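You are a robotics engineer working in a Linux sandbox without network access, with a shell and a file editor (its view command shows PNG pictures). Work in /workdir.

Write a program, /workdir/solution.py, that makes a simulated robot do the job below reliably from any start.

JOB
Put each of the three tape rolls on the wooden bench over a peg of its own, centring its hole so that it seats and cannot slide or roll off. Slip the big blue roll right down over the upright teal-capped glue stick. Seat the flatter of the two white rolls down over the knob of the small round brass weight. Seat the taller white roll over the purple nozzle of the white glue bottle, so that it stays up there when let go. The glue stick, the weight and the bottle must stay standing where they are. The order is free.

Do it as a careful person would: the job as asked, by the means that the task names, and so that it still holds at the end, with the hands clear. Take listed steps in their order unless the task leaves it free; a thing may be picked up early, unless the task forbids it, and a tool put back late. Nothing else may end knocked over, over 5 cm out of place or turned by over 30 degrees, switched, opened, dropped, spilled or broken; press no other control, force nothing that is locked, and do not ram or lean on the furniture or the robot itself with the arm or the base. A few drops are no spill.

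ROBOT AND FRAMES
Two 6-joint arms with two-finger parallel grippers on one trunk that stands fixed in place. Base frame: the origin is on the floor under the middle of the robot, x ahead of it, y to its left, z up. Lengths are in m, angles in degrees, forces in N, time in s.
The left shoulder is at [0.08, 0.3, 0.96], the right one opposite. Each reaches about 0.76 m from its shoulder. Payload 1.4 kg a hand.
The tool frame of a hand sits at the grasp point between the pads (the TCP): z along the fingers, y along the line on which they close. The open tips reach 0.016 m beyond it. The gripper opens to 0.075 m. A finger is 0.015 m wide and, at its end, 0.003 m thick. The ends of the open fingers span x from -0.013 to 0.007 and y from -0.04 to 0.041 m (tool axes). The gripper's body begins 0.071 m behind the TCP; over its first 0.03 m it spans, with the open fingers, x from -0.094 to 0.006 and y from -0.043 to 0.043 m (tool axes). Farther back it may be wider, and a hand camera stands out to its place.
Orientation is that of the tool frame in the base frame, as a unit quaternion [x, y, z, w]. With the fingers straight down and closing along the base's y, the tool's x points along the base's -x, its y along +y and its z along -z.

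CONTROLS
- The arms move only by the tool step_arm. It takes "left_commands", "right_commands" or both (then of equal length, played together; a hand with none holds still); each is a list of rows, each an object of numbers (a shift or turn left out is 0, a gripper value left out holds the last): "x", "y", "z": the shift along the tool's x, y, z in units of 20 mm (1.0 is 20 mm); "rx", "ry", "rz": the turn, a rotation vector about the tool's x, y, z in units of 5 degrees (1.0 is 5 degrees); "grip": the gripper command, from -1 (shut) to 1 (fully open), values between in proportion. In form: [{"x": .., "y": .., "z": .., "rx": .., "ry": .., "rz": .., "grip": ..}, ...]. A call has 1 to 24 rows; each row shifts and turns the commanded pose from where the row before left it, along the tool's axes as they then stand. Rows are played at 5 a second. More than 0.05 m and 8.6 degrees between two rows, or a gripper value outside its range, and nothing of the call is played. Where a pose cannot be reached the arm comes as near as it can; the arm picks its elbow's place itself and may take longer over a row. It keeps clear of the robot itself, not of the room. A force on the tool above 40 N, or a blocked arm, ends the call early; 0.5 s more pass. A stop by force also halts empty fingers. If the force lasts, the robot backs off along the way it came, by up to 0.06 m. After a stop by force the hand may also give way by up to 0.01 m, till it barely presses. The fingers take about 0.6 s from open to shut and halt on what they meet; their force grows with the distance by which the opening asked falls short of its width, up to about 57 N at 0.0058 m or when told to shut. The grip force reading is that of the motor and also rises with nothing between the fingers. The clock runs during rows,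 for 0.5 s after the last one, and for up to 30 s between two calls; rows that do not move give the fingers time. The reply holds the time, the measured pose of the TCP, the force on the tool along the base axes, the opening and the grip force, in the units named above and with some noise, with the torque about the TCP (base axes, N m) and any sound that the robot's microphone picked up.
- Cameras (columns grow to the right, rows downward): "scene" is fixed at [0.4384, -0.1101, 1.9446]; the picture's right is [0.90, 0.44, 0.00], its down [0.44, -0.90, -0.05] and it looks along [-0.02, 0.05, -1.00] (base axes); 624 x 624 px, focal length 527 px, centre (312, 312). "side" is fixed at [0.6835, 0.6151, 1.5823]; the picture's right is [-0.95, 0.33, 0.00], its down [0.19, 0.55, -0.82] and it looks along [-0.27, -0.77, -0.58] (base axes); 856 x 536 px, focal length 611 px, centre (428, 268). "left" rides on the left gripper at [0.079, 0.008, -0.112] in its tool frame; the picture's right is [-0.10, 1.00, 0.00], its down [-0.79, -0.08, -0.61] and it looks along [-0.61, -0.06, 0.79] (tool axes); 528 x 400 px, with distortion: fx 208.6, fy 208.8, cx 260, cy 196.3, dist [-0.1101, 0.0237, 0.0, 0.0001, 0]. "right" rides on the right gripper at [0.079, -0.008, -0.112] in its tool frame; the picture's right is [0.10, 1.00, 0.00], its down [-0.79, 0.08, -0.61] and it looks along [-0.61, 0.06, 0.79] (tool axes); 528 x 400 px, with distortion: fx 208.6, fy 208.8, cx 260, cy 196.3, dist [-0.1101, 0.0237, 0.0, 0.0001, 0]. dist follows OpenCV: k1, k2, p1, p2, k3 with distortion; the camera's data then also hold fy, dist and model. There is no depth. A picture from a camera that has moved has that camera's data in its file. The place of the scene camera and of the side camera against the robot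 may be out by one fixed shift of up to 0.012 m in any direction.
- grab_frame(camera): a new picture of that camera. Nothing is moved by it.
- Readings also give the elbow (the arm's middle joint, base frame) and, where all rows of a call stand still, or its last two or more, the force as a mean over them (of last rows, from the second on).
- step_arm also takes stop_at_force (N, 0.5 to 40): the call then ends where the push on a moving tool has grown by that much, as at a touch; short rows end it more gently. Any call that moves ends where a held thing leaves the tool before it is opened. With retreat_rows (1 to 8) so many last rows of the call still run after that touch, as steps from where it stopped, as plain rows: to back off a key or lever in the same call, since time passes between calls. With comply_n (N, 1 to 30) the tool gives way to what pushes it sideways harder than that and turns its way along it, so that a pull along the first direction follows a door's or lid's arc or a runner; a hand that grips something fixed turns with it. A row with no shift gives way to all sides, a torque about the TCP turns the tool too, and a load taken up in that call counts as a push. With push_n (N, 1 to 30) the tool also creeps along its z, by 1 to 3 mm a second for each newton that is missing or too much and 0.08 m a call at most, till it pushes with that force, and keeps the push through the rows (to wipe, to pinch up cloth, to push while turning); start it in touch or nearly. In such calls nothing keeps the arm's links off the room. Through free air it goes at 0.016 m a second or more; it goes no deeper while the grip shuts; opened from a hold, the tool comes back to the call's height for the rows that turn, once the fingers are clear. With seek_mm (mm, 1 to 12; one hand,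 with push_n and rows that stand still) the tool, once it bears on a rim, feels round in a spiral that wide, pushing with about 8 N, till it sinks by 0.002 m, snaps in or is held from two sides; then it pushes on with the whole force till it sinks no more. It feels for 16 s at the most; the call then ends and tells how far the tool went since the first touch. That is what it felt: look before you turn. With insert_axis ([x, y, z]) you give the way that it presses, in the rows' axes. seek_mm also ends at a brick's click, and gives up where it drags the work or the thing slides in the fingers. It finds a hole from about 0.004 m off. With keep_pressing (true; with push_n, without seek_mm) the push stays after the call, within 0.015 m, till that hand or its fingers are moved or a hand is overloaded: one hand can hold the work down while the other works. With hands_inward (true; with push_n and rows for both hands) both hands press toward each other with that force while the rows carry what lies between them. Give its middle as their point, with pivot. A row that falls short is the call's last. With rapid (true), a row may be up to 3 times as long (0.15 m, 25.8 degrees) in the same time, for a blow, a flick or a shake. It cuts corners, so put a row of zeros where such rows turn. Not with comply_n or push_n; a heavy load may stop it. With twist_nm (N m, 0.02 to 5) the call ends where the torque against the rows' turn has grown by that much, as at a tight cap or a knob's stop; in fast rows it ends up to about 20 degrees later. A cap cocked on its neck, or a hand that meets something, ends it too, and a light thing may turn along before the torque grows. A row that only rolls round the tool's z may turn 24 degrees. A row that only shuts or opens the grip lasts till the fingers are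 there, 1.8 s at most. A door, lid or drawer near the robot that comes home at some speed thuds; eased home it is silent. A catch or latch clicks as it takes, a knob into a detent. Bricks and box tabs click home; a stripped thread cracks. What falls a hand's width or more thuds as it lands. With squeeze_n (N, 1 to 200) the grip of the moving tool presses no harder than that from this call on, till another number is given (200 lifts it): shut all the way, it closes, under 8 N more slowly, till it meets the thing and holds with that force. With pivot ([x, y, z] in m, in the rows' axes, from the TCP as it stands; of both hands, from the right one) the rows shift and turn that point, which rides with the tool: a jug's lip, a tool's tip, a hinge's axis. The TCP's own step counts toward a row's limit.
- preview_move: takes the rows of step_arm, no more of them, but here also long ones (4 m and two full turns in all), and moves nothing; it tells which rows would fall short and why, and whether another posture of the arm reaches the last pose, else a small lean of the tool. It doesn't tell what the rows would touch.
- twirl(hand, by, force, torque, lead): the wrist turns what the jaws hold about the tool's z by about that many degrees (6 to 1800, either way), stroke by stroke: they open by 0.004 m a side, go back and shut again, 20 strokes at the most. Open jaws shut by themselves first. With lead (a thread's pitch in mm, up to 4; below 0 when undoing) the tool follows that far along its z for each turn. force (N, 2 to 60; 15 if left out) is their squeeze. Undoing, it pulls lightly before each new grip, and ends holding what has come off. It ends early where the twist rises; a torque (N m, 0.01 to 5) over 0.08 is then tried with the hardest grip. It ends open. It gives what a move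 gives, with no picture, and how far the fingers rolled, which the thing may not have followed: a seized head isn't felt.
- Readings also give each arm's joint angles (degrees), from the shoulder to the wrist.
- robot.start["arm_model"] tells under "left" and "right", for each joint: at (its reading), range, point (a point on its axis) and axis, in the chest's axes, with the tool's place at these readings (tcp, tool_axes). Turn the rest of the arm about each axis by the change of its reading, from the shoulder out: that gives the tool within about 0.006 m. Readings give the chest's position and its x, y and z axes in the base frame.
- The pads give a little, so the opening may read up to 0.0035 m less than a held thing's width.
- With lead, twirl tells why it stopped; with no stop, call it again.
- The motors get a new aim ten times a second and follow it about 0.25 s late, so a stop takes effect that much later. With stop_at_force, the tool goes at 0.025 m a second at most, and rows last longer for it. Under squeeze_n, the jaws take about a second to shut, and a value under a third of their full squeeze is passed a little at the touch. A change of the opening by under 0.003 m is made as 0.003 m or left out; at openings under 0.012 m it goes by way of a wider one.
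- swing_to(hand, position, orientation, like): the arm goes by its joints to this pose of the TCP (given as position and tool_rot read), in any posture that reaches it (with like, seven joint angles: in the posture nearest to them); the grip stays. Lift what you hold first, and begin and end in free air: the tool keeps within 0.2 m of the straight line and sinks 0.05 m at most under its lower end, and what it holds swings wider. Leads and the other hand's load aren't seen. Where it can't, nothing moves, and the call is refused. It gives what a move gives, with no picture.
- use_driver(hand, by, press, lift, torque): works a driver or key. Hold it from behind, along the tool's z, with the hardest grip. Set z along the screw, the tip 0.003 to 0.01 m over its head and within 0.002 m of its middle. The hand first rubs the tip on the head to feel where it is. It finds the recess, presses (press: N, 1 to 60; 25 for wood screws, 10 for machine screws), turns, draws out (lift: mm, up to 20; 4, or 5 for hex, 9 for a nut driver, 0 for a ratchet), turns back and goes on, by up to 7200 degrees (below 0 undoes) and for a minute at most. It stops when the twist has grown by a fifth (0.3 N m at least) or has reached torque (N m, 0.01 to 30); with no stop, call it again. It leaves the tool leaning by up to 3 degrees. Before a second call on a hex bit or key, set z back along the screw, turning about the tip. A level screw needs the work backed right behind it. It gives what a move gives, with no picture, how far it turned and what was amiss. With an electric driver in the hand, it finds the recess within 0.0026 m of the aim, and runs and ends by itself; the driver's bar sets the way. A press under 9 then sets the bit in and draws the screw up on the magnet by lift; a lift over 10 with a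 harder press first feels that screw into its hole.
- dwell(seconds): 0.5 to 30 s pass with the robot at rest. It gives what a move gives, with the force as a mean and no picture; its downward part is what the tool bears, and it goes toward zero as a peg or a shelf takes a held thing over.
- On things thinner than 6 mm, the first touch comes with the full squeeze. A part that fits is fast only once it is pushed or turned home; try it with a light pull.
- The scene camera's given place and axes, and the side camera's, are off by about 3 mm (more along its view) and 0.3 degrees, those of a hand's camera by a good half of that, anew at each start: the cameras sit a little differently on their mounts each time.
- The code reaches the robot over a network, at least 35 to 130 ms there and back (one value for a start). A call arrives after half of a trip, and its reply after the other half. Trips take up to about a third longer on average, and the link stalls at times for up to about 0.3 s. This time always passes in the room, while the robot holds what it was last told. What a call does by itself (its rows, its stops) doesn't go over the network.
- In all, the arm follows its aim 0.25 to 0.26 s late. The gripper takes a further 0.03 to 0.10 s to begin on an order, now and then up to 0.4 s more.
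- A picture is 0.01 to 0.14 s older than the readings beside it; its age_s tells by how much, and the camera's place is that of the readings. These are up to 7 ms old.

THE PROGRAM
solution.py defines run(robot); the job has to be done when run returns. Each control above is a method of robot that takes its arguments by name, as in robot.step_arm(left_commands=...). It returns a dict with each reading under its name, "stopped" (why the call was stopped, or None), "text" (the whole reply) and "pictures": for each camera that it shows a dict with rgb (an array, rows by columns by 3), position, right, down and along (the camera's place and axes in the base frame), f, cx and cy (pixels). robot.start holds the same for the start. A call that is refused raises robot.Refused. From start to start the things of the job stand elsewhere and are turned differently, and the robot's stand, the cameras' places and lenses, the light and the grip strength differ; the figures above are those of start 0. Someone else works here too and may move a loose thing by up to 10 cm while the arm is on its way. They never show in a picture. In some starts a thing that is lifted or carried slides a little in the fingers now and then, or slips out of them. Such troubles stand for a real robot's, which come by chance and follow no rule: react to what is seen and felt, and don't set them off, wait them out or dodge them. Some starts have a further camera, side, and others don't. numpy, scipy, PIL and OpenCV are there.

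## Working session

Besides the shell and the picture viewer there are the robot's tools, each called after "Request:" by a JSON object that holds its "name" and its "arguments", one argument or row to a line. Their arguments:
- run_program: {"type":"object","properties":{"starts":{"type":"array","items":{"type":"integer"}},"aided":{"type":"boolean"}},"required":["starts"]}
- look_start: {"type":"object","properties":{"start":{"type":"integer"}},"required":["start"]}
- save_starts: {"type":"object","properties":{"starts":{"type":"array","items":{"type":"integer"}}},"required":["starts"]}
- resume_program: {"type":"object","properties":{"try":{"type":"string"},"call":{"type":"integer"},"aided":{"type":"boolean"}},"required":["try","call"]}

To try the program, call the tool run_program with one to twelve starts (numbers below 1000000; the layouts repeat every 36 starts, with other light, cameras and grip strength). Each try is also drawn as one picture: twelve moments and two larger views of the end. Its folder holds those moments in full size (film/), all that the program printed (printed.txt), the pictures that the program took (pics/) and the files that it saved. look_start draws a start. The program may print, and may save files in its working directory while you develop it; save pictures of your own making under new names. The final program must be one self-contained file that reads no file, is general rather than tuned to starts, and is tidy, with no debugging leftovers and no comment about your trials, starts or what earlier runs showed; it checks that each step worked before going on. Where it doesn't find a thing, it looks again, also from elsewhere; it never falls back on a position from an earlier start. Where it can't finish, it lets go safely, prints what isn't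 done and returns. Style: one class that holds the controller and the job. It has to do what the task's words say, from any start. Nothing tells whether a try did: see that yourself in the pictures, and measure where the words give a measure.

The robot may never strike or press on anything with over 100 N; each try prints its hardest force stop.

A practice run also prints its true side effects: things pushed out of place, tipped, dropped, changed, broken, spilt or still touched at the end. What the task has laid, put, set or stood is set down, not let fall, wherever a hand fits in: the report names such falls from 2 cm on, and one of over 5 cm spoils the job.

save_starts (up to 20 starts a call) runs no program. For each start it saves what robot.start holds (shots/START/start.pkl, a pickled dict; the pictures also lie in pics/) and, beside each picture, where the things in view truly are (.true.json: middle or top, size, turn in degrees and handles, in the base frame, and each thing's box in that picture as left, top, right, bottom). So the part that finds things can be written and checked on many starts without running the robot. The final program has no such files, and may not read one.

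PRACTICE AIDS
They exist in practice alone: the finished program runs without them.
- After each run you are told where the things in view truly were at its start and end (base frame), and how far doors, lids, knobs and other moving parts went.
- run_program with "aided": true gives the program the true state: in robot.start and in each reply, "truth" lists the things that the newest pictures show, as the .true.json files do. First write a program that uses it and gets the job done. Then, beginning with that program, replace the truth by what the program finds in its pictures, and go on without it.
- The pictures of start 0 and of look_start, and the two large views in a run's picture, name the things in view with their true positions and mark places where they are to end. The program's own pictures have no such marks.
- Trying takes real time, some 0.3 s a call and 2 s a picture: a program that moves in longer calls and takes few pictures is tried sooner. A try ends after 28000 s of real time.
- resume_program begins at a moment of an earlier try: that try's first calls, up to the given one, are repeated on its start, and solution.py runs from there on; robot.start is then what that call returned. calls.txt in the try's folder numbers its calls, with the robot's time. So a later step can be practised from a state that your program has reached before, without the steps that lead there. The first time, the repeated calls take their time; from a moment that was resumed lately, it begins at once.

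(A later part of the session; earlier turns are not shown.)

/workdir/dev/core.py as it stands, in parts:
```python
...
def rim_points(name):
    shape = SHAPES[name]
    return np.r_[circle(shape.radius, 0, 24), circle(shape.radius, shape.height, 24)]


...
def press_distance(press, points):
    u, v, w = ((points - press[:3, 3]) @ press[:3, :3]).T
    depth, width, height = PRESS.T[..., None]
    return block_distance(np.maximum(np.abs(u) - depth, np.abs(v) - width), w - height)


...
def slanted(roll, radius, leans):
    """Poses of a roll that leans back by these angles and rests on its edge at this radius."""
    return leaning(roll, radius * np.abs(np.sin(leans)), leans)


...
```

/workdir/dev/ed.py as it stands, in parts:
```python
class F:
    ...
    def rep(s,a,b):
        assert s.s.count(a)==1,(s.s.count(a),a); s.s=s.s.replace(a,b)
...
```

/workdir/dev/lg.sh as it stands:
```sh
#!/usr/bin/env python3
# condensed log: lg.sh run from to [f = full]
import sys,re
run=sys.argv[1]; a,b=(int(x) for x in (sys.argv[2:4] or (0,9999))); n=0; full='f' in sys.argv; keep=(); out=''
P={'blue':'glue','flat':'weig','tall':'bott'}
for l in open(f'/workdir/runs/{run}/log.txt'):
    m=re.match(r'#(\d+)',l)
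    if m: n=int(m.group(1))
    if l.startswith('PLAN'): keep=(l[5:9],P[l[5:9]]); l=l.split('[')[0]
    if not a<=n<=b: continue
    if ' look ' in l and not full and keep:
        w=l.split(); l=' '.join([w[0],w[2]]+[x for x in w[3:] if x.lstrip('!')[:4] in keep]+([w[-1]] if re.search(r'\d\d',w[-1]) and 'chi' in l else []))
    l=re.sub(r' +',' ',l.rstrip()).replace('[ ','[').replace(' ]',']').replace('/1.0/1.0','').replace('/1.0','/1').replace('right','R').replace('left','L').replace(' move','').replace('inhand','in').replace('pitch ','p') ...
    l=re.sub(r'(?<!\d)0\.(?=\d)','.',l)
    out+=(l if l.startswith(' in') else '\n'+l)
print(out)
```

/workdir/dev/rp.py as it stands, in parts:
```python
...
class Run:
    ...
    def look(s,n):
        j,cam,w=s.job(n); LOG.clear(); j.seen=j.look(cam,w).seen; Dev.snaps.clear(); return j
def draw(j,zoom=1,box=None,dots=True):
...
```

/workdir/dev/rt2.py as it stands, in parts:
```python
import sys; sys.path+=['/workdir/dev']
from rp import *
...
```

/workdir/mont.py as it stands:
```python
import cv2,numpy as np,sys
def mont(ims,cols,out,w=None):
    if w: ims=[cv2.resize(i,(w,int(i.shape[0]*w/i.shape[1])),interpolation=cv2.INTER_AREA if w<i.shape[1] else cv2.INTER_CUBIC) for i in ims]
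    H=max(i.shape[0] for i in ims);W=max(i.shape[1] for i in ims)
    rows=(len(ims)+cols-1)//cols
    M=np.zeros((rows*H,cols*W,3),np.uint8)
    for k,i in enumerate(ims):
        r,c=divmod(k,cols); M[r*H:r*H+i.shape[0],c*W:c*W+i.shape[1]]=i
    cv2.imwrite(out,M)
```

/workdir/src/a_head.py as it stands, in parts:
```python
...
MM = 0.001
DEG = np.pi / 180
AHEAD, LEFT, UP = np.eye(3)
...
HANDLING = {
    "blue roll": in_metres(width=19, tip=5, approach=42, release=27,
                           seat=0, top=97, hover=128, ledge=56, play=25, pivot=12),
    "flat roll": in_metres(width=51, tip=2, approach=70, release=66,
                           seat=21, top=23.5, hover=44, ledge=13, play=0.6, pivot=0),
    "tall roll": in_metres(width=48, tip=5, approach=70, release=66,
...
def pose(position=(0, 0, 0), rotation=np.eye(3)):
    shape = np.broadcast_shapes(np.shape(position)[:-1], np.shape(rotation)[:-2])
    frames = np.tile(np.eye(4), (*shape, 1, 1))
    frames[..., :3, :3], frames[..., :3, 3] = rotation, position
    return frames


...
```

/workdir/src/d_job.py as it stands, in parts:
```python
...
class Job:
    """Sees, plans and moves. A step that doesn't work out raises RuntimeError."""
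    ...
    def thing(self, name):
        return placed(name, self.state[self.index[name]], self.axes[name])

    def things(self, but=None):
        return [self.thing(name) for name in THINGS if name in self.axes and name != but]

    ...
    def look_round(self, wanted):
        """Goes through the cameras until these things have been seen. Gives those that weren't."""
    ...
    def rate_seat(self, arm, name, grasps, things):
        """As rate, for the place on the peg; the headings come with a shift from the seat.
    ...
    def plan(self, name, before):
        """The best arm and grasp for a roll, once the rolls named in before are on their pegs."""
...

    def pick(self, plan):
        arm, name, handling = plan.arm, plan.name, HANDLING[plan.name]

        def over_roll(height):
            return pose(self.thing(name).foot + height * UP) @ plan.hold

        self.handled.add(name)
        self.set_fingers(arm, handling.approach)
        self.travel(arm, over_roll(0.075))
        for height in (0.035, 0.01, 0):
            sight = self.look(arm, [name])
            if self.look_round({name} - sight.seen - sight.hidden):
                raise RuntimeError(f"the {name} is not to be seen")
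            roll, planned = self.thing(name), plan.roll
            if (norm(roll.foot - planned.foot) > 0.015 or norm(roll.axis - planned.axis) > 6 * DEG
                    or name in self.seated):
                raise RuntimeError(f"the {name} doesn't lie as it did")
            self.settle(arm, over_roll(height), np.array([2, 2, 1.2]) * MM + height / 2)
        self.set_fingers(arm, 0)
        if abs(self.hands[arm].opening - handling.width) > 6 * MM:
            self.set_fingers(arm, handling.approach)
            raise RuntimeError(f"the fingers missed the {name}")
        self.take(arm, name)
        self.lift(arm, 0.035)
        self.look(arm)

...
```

View /workdir/runs/039_start2035/film.png

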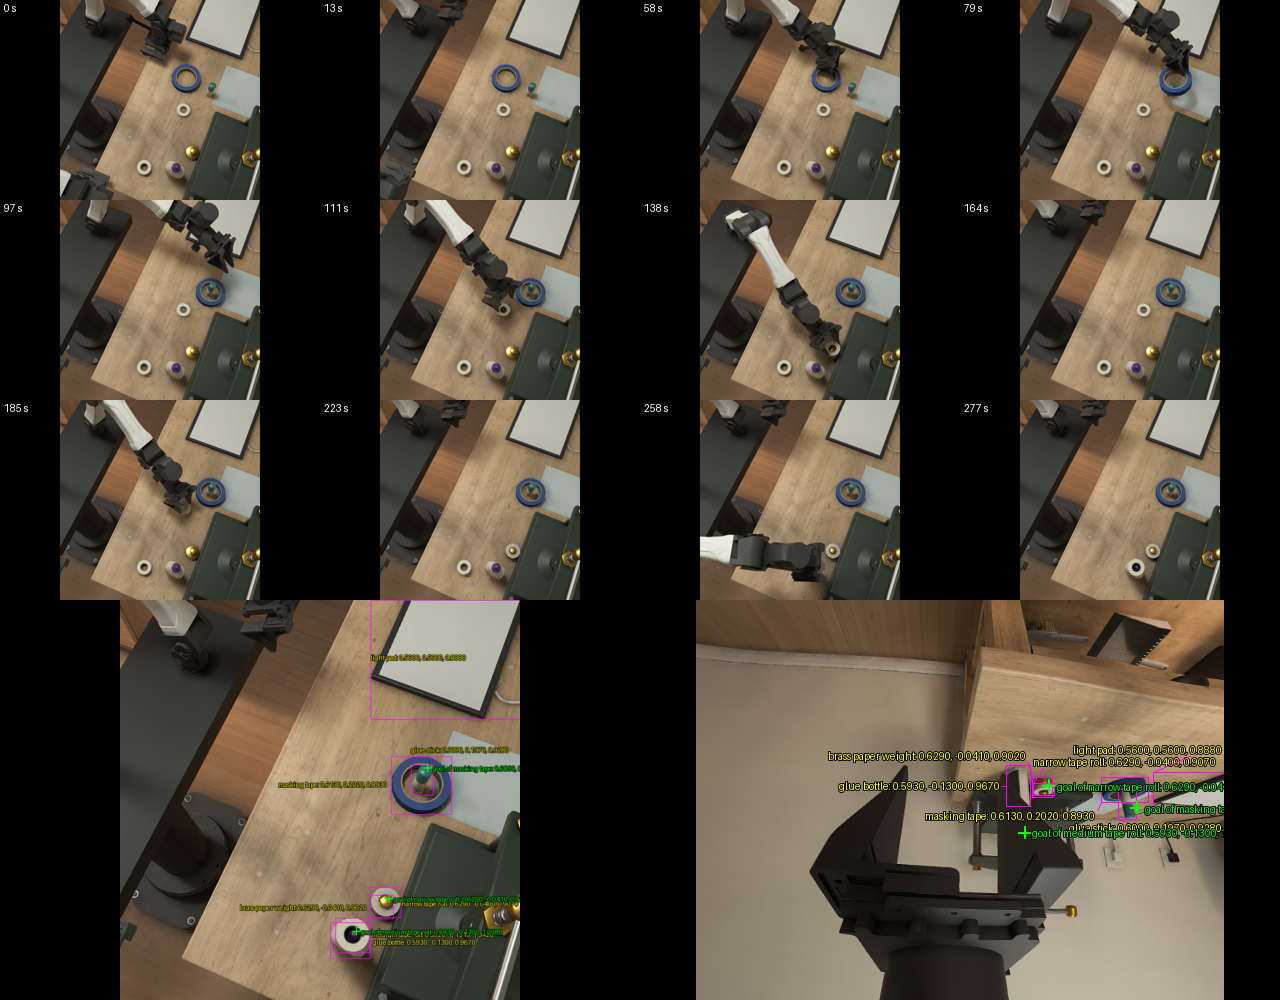

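```bash
cd /workdir && python3 - <<'EOF'
import cv2
from mont import *
ims=[]
for s,n in [(2035,x+'_left') for x in ('063','069','072','076')]+[(2035,x+'_left') for x in ('103','108','112')]+[(2031,x+'_right') for x in ('086','088','090','094','106')]:
    im=cv2.imread(f'runs/039_start{s}/pics/{n}.png')[80:240,160:370]
    im=cv2.resize(im,None,fx=1.8,fy=1.8,interpolation=cv2.INTER_CUBIC); cv2.putText(im,f'{s} {n}',(4,16),0,.5,(255,0,255),1); ims.append(im)
mont(ims,4,'v/a.png',None)
EOF
```

```text
(no output)
```

View /workdir/v/a.png

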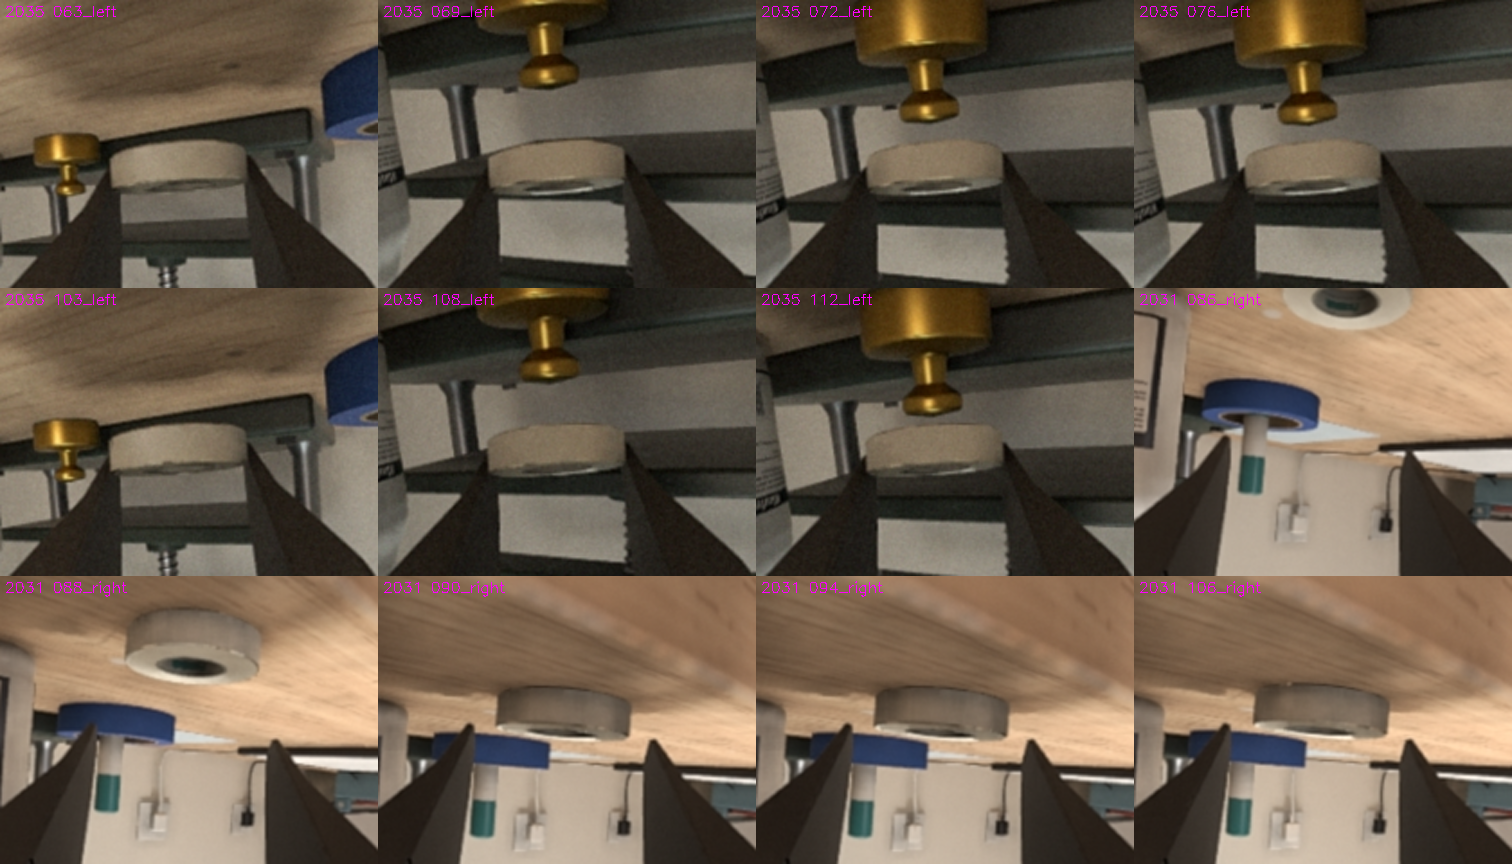

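```bash
cd /workdir && python3 build.py && sed -n '/^class Spy/,$p' solution.py | head -120; sed -n '/def watch_load/,/def look(/p' src/d_job.py
```

```text
class Spy:
    def __init__(s,robot):
        s.r=robot; s.Refused=robot.Refused; s.start=robot.start; s.calls=[]; s.truth={}; s.n=0; s.t=0; s.pics=0; s.note('start',{},robot.start)
    def note(s,fn,k,r):
        c=dict(r); c['pictures']={n:{a:b for a,b in p.items() if a!='rgb'} for n,p in (r.get('pictures') or {}).items()}
        s.calls.append((fn,k,c)); s.t=r.get('t',s.t)
        for x in r.get('truth') or []: s.truth[x['name']]=x
    def __getattr__(s,fn):
        def f(**k):
            s.n+=1; s.pics+=fn=='grab_frame'
            try: r=getattr(s.r,fn)(**k)
            except s.Refused as e:
                s.calls.append((fn,k,{'refused':str(e)})); raise
            s.note(fn,k,r); return r
        return f
_fit=fit
FITS=[]
def fit(view,guess,*a,**k):
    r=_fit(view,guess,*a,**k); FITS.append((guess,r)); return r
class Dev(Job):
    moves=[]
    snaps=[]
    hook=None
    def err(s,t):
        x=s.robot.truth.get(NAMES[t.name])
        return '' if x is None else str(((t.foot+t.axis*t.shape.height/2-x['centre'])*1e3).round(1))
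    def take_view(s,c):
        s.view=super().take_view(c); return s.view
    def fuse(s,view,measure,seen,noise):
        v,_,sp=s.expect(measure); d=seen-v; m=d@np.linalg.inv(sp+noise)@d
        s.chi.append('%.0f'%m); return super().fuse(view,measure,seen,noise)
    def look(s,camera,wanted=()):
        s.snaps.append((s.robot.n+1,camera,list(wanted),copy.deepcopy({k:v for k,v in s.__dict__.items() if k not in ('robot','view')})))
        FITS.clear(); s.chi=[]; sight=super().look(camera,wanted); seen=sight.seen
        last={g.name:r for g,r in FITS}
        if s.load: last[s.load.name]=max([r for g,r in FITS if r and g.name==s.load.name],key=lambda r:r.support,default=None)
        log('#%d'%s.robot.n,'look',camera,' '.join('%s%s:%.2f/%.1f/%.1f'%('' if n in seen else '!',n[:4],r.support,r.match,r.share) for n,r in last.items() if r).replace('0.','.'),'chi',','.join(s.chi))
        if s.load and s.load.arm==camera:
            g=np.linalg.inv(s.load.grasp); c=s.carried(); o=''
            if PEG_OF[c.name] in s.axes:
                p=s.thing(PEG_OF[c.name]); o='rel %s'%((c.foot-p.foot)*1e3)+(' err %s %s'%(s.err(c),s.err(p)) if s.robot.truth else '')
            log('      inhand',g[:3,3]*1e3,'pitch %.1f side %.1f tilt %.1f'%(np.arctan2(-g[0,2],-g[2,2])/DEG,g[1,2]/DEG,tilt_of(c.axis)/DEG),o)
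        if Dev.hook: Dev.hook(s,seen)
        return sight
    def follow(s,arm,tools,*a,**k):
        h=s.hands[arm]; q0=h.joints; c0=solve_joints(arm,h.command); t0=s.tool(arm); want=s.postures(arm,tools)[0][-1]
        super().follow(arm,tools,*a,**k)
        e=(link_frames(arm,h.joints)[-1]-link_frames(arm,want)[-1])[:3,3]; Y=turn_about(UP,h.joints[0])
        s.moves.append((s.robot.n,arm,q0,c0,want,h.joints,solve_joints(arm,h.command),s.load.name if s.load else None))
        log('#%d'%s.robot.n,'move',arm,len(tools),(tools[-1]-t0)[:3,3]@Y*1e3,'off',e@Y*1e3)
    def send(s,arm,rows,*a,**o):
        try: super().send(arm,rows,*a,**o)
        finally:
            if 'grip' in rows[0]: log('#%d'%s.robot.n,'grip',arm,rows[0],s.hands[arm].opening)
    def choose(s,names):
        t=time.time(); p=super().choose(names)
        if p: log('PLAN',p.name,p.arm,'cost %.1f pitch %.0f heading %.0f'%(p.cost,np.arccos(-p.hold[2,2])/DEG,np.arctan2(-p.hold[0,1],p.hold[1,1])/DEG),'%.1fs'%(time.time()-t),[(t.name[:4],s.err(t)) for t in s.things()] if s.robot.truth else '')
        return p
    def attempt(s,step,*a):
        log('STEP',step.__name__); ok=super().attempt(step,*a)
        if not ok: log('FAILED',step.__name__); print('  at call',s.robot.n,step.__name__)
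        return ok
def run(robot):
    spy=Spy(robot); t=time.time()
    try:
        job=Dev(spy); job.work()
    except Exception:
        print(traceback.format_exc()[-1500:])
    finally:
        print('calls',spy.n,'pics',spy.pics,'t',spy.t,'real %.0f'%(time.time()-t))
        open('log.txt','w').write('\n'.join(LOG)+'\n')
        pickle.dump((spy.calls,Dev.moves,Dev.snaps),open('calls.pkl','wb'))
    def watch_load(self, view):
        """Checks whether the roll has slid in the fingers. False if it isn't seen there.

        A white roll is too small to tell its distance, and is taken to slide only along its axis.
        """
        expected, tool = self.carried(), self.tool(self.load.arm)
        pad, tip = transform(tool, np.array([PAD, LOWER_TIP]))
        axes = tool[:3, :3] @ self.load.grasp[:3, :3].T
        doubt = np.array([0.02, 0.25, 2] if expected.name in WHITES else [2, 0.5, 2]) * MM
        sliding = axes * doubt ** 2 @ axes.T

        def change(f):
            return max(norm(f.foot - expected.foot) / (2 * MM),
                       norm(f.axis - expected.axis) / (4 * DEG))

        def merit(f):
            return f.support - min(0.04 * change(f), 0.13)

        def gripped(f):
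            return f and (tip - f.foot) @ f.axis < f.shape.height

        def ranked(guesses, scale):
            fits = (fit(view, g, scale * sliding, self.things(), 6 * DEG, 0) for g in guesses)
            return sorted(filter(gripped, fits), key=merit, reverse=True)

        def slid(tilt, drop, droop):
            hinge = unit(np.cross(expected.axis, expected.foot - pad))
            twist = turn_about(tool[:3, 1], tilt * DEG) @ turn_about(hinge, droop * DEG)
            foot = pad + twist @ (expected.foot - drop * MM * expected.axis - pad)
            return placed(expected.name, foot, twist @ expected.axis)

        fits = ranked([expected], 0.1) + ranked([expected], 1)
        if max(map(merit, fits), default=0) < 0.72:
            droops = [0] if expected.name in WHITES else [0, 9]
            trials = [slid(*slide) for slide in product(range(-30, 31, 10), (0, 7, 14), droops)]
            for keep in (5, 3, 1):
                trials = ranked(trials, 1)[:keep]
                fits += trials
        roll = max(fits, key=merit, default=None)
        if not roll or merit(roll) < 0.5:
            return False
        if change(roll) > 1:
            before = self.load.grasp
            self.hold(roll)
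            if roll.name in WHITES:
                self.load.grasp[:2, 3] += transform(before - self.load.grasp, PAD[None])[0, :2]
        return True

    def look(self, camera, wanted=()):
```

Request:
{"name": "run_program", "arguments": {
  "starts": [2031,2035],
  "aided": true
}}

```text
start 2031: the program ran to its end; ended at 218 s after 111 calls; force stops 0; side effects: none; picture: runs/040_start2031/film.png
truly, at the start (base frame, m): masking tape middle [0.501, 0.143, 0.892], turned 120.0 degrees; glue stick middle [0.659, 0.072, 0.928], turned 114.0 degrees; narrow tape roll middle [0.44, -0.018, 0.886], turned 176.0 degrees; brass paper weight middle [0.68, -0.134, 0.902], turned 31.0 degrees; medium tape roll middle [0.526, -0.176, 0.892], turned 82.0 degrees; glue bottle middle [0.531, -0.083, 0.967], turned 129.0 degrees; light pad middle [0.61, 0.51, 0.888], turned -90.0 degrees; right press bench drawer middle [0.608, 0.133, 0.741], slid to 0.0 (shut 0.0, open 0.385)
truly, at the end (base frame, m): masking tape middle [0.646, 0.074, 0.892], turned 100.0 degrees; glue stick middle [0.659, 0.072, 0.928], turned 114.0 degrees; narrow tape roll middle [0.672, -0.136, 0.907], turned 155.0 degrees; brass paper weight middle [0.677, -0.135, 0.902], turned 31.0 degrees; medium tape roll middle [0.532, -0.082, 1.042], turned 71.0 degrees; glue bottle middle [0.531, -0.083, 0.967], turned 129.0 degrees; light pad middle [0.61, 0.51, 0.888], turned -90.0 degrees
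truly, parts that move: right press bench drawer slides from 0 (shut) to 385 (open) mm: 0 at the start, 0 to 0 on the way, 0 at the end; screw press platen slides from 0 (shut) to 60 (open) mm: 0 at the start, 0 to 0 on the way, 0 at the end; screw press bar turns from 0 (shut) to 200 (open) degrees: 0 at the start, 0 to 0 on the way, 0 at the end
calls 111 pics 40 t 217.8 real 200

start 2035: the program ran to its end; ended at 280 s after 120 calls; force stops 0; side effects: none; picture: runs/040_start2035/film.png
truly, at the start (base frame, m): masking tape middle [0.504, 0.221, 0.892], turned -77.0 degrees; glue stick middle [0.609, 0.197, 0.928], turned -165.0 degrees; narrow tape roll middle [0.541, 0.096, 0.886], turned 114.0 degrees; brass paper weight middle [0.63, -0.042, 0.902], turned 137.0 degrees; medium tape roll middle [0.49, -0.159, 0.892], turned -89.0 degrees; glue bottle middle [0.593, -0.13, 0.967], turned -9.0 degrees; right press bench drawer middle [0.558, 0.183, 0.741], slid to 0.0 (shut 0.0, open 0.385); light pad middle [0.56, 0.56, 0.888], turned -90.0 degrees; silicone release board middle [0.75, 0.255, 0.88], turned 0.0 degrees
truly, at the end (base frame, m): masking tape middle [0.613, 0.202, 0.893], turned -63.0 degrees; glue stick middle [0.609, 0.197, 0.928], turned -165.0 degrees; narrow tape roll middle [0.626, -0.04, 0.907], turned 115.0 degrees; brass paper weight middle [0.628, -0.041, 0.902], turned 138.0 degrees; medium tape roll middle [0.594, -0.13, 1.042], turned -93.0 degrees; glue bottle middle [0.593, -0.13, 0.967], turned -9.0 degrees; light pad middle [0.56, 0.56, 0.888], turned -90.0 degrees
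truly, parts that move: right press bench drawer slides from 0 (shut) to 385 (open) mm: 0 at the start, 0 to 0 on the way, 0 at the end; screw press platen slides from 0 (shut) to 60 (open) mm: 0 at the start, 0 to 0 on the way, 0 at the end; screw press bar turns from 0 (shut) to 200 (open) degrees: 0 at the start, 0 to 0 on the way, 0 at the end
Setback: the blue roll has left the fingers.
  at call 18 pick
calls 120 pics 42 t 280.1 real 270
```

```bash
cd /workdir && grep -h PLAN runs/040_start20{31,35}/log.txt | cut -c1-70; python3 dev/lg.sh 040_start2031 68 92 | grep -v off; python3 dev/lg.sh 040_start2035 50 80 | grep -v off; grep -H PLAN runs/03[2-6]*/log.txt | awk '$6>45{print $1,$2,$4,$6}' | cut -c6- | tr '\n' ';'
```

```text
PLAN blue roll left cost 14.2 pitch 48 heading -19 6.3s [('blue', '[4.
PLAN tall roll right cost 5.6 pitch 48 heading 35 1.3s [('blue', '[ 3.
PLAN flat roll right cost 18.9 pitch 54 heading 36 0.5s [('blue', '[ 3
PLAN blue roll left cost 12.7 pitch 51 heading -10 24.5s [('blue', '[-
PLAN blue roll left cost 12.4 pitch 51 heading -10 24.6s [('blue', '[-
PLAN flat roll left cost 52.3 pitch 50 heading -23 1.1s [('blue', '[-5
PLAN tall roll right cost 5.4 pitch 48 heading 18 0.1s [('blue', '[-4.

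#68 scene tall:.95
STEP park
STEP park
PLAN flat roll R cost 18.9 p54 heading 36 .5s
STEP pick
#69 grip R {'grip': .8666666666666669} .0698
#71 R flat:.93/.9/1 !weig:.63/1/.8
#73 R flat:.85/.5/1 weig:.87/1/.7
#75 R !flat:.30/.5/.4 weig:.95/1/.8
#76 scene weig:.84
#77 sweig:.86
#78 L !flat:.95/.0/.2 weig:.85/.9/1 0,49,0,0,0,1,0
#79 R flat:.68/.2/1 weig:.95/1/.8
#83 grip R {'grip': -1.0} .0507
#85 R weig:.91/1/.7 flat:.76/.0/.8 in [8.4 -0. 15.3] p54.0 s.0 t4.7 rel [-238.7 115.7 37.7] err [2.7 -.2 -1.6] [3.7 .3 -.2]
STEP seat
#86 scene weig:.89
#89 R flat:.70/.0/.8 in [8.4 -0. 15.3] p54.0 s.0 t11.9 rel [-67.6 -2.3 228.4] err [4. .6 -1.] [3.7 .3 -.2]
#90 scene weig:.94/1/.3
#92 R weig:.92 flat:.82/.3/.8 in [8.4 -0. 15.3] p54.0 s.0 t12.7 rel [-5.9 -2.8 65.4] err [3.6 .2 -1.1] [3.7 .3 -.2]

#54 grip L {'grip': -.28} .0274
#56 L blue:.94/1/.8 glue:.85/.7/.8
STEP park
#59 scene glue:.95/.9/1 blue:.93
STEP park
STEP park
PLAN flat roll L cost 52.3 p50 heading -23 1.1s
STEP pick
#60 grip L {'grip': .8666666666666669} .0706
#62 L flat:.86 weig:.76
#64 L flat:.84 weig:.92/1/.7
#66 L flat:.86 weig:.84/.7/.5
#69 grip L {'grip': -1.0} .0508
#71 L weig:.87/.9/1 flat:.83/.8/.9 in [7.9 0. 15.5] p49.9 s-.0 t4.2 rel [-87.3 139.4 35.4] err [-5.6 -2.4 -.7] [-6.9 -2.9 -0.]
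STEP seat
#72 scene weig:.73/.8/1
#74 L weig:.86 flat:.79/.2/.9 in [7.9 0. 15.5] p49.9 s-.0 t15.6 rel [-73.4 41.5 65.8] err [-6.7 -2.8 -.5] [-6.8 -2.9 -0.]
#76 L weig:.78 flat:.84/.1/.9 in [7.9 0. 15.5] p49.9 s-.0 t15.3 rel [-7.2 3.3 62.5] err [-6.5 -2.1 -.8] [-6.8 -2.9 -0.]
#78 L weig:.77 flat:.81/.7/.9 in [7.9 0. 15.5] p49.9 s-.0 t14.2 rel [-3.9 2. 54.3] err [-7. -2.5 0.] [-6.8 -3. 0.]
033_start1016/log.txt:PLAN flat right 81.1;033_start1016/log.txt:PLAN blue left 80.0;
```

```bash
cd /workdir && cat > dev/pr5.py <<'EOF'
import sys; sys.path+=['/workdir/dev']
from rp import *
for name in sys.argv[1:]:
    r=Run(name.replace('_','_start')); ns=sorted(r.snaps)
    n=min(n for n in ns if r.snaps[n][2]['load'] and r.snaps[n][2]['load'].name=='flat roll')
    n=ns[ns.index(n)-3]
    out=[]
    for du in (2,0,-2,-4,-6):
        j=Job.__new__(Job); j.__dict__.update(copy.deepcopy(r.snaps[n][2])); j.press=j.press@pose(du*MM*AHEAD)
        p=j.plan('flat roll',frozenset())
        out.append('gap %.1f: %.0f %s'%(press_distance(j.press,j.thing('weight').foot+rim_points('flat roll')).min()*1e3,p.cost,p.arm[0]))
    print(name,' | '.join(out))
EOF
python3 dev/pr5.py 040_2035 036_343 036_379 036_415 040_2031 036_375 036_411 036_219
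```

```text
040_2035 gap 0.8: 22 l | gap -1.2: 52 l | gap -3.2: 96 l | gap -5.2: 96 l | gap -7.2: 97 l
036_343 gap 1.7: 21 l | gap -0.3: 30 l | gap -2.3: 80 l | gap -4.3: 102 l | gap -6.3: 103 l
036_379 gap 2.6: 20 l | gap 0.6: 23 l | gap -1.4: 57 l | gap -3.4: 98 l | gap -5.4: 99 l
036_415 gap 3.2: 20 l | gap 1.2: 22 l | gap -0.8: 43 l | gap -2.8: 93 l | gap -4.8: 101 l
040_2031 gap 2.5: 19 r | gap 0.5: 21 r | gap -1.5: 60 r | gap -3.5: 102 r | gap -5.5: 102 r
036_375 gap 2.9: 19 r | gap 0.9: 21 r | gap -1.1: 50 r | gap -3.1: 100 r | gap -5.1: 101 r
036_411 gap 3.0: 18 r | gap 1.0: 20 r | gap -1.0: 47 r | gap -3.0: 97 r | gap -5.0: 102 r
036_219 gap 4.7: 18 r | gap 2.7: 19 r | gap 0.7: 22 r | gap -1.3: 55 r | gap -3.3: 98 r
```

```bash
cd /workdir && python3 - <<'EOF'
import sys; sys.path+=['/workdir/dev']
from rp import *
r=Run('040_start2035')
for pic,n in (('069',76),('072',78),('076',78),('112',78)):
    r.file[n]=f'runs/039_start2035/pics/{pic}_left.png'
    j=r.look(n); print(pic,' '.join(LOG)[:200])
for pic,n in (('064',72),('074',72)):
    r.file[n]=f'runs/039_start2035/pics/{pic}_scene.png'
    p0=r.snaps[n][2]['press']; j=r.look(n); print(pic,(j.press-p0)[:3,3]@p0[:3,:3]*1e3)
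EOF
```

```text
069 #76 look left weig:.69/1.0/1.0 bott:.93/.0/.2 flat:.84/.6/.9 chi 47,11,2       inhand [ 7.9  0.  15.5] pitch 49.9 side -0.0 tilt 16.1 rel [-6.1  2.9 70.5] err [-5.5 -2.6  7.2] [-6.8 -3.  -0. ]
072 #78 look left !weig:.60/1.0/1.0 bott:.93/1.0/.3 flat:.82/.4/.9 chi 75,15       inhand [ 7.9  0.  15.5] pitch 49.9 side -0.0 tilt 14.7 rel [-4.2 -0.1 58.7] err [-7.4 -4.6  4.4] [-6.8 -3.   0. ]
076 #78 look left weig:.80/1.0/1.0 bott:.96/1.0/.3 flat:.86/.7/.9 chi 98,2,36,1       inhand [ 7.9  0.  15.5] pitch 49.9 side -0.0 tilt 14.5 rel [-2.9  1.8 56.6] err [-6.1 -2.6  2.3] [-6.8 -2.9 -0. ]
112 #78 look left weig:.76/1.0/1.0 bott:.97/1.0/.3 flat:.78/.1/.9 chi 5,6,13       inhand [ 7.9  0.  15.5] pitch 49.9 side -0.0 tilt 14.5 rel [-4.3  1.6 55.1] err [-7.4 -3.   0.9] [-6.7 -3.1  0. ]
064 [0. 0. 0.]
074 [0. 0. 0.]
```

```bash
cd /workdir && python3 - <<'EOF'
import sys,json; sys.path+=['/workdir/dev']
from rp import *
r=Run('040_start2035')
j=r.look(78)
class Fake:
    Refused=Refused; n=0; truth={}
    def grab_frame(s,camera):
        p=json.load(open(s.f+'.json')); p['rgb']=cv2.imread(s.f+'.png')[...,::-1]
        return {'pictures':{camera:p}}
j.robot=Fake()
def cost():
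    load=j.load; leans=np.arange(-3,7)*DEG
    return j.rate_seat(load.arm,load.name,slanted(load.name,HANDLING[load.name].ledge,leans)@load.grasp,j.things())[0].min()
print(cost(),[(t.name[:4],(t.foot*1e3).round()) for t in j.things()])
for f in ('074_scene','075_side'):
    j.robot.f='runs/039_start2035/pics/'+f; LOG.clear(); p0=j.press
    j.look(f[4:]); print(LOG, (j.press-p0)[:3,3]*1e3); print(cost(),[(t.name[:4],(t.foot*1e3).round()) for t in j.things()])
    cv2.imwrite(f'v/{f}.png',draw(j))
EOF
```

```text
50.06274655424066 [('blue', array([608., 199., 880.])), ('weig', array([623., -45., 880.])), ('glue', array([604., 195., 880.])), ('bott', array([ 586., -132.,  880.])), ('tall', array([ 482., -161.,  880.]))]
['#0 look scene bott:1.00/1.0/1.0 tall:.86/1.0/1.0 !weig:.60/.9/.3 glue:.90/.9/1.0 blue:.93/1.0/1.0 chi 3,1,0,1'] [0. 0. 0.]
49.63633901901092 [('blue', array([608., 199., 880.])), ('weig', array([623., -45., 880.])), ('glue', array([604., 195., 880.])), ('bott', array([ 586., -132.,  880.])), ('tall', array([ 482., -161.,  880.]))]
['#0 look side glue:.96/1.0/1.0 blue:.86/1.0/.9 tall:.95/1.0/.4 bott:.95/1.0/.4 chi 2,0,2,0'] [0. 0. 0.]
62.39249400766298 [('blue', array([609., 200., 880.])), ('weig', array([624., -45., 880.])), ('glue', array([604., 195., 880.])), ('bott', array([ 586., -132.,  880.])), ('tall', array([ 483., -161.,  880.]))]
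```

```bash
cd /workdir && python3 - <<'EOF'
import sys; sys.path.append('/workdir/dev')
from ed import *
with F('src/d_job.py') as f:
    f.rep('''    def pick(self, plan):
''','''    def pick(self, plan):
        """Comes down on a roll by sight and lifts it. The last short step may be done by feel."""
''')
    f.rep('''            if self.look_round({name} - sight.seen - sight.hidden):
''','''            if self.look_round({name} - sight.seen - sight.hidden) and height > 0:
''')
EOF
python3 build.py final && awk 'length>100{print FILENAME": "FNR}' solution.py; diff solution.py dev/final_candidate_3.py; python3 -c "import solution"; cp solution.py dev/final_candidate_4.py; cp -r src src_v10
```

```text
1410d1409
<         """Comes down on a roll by sight and lifts it. The last short step may be done by feel."""
1421c1420
<             if self.look_round({name} - sight.seen - sight.hidden) and height > 0:
---
>             if self.look_round({name} - sight.seen - sight.hidden):
```

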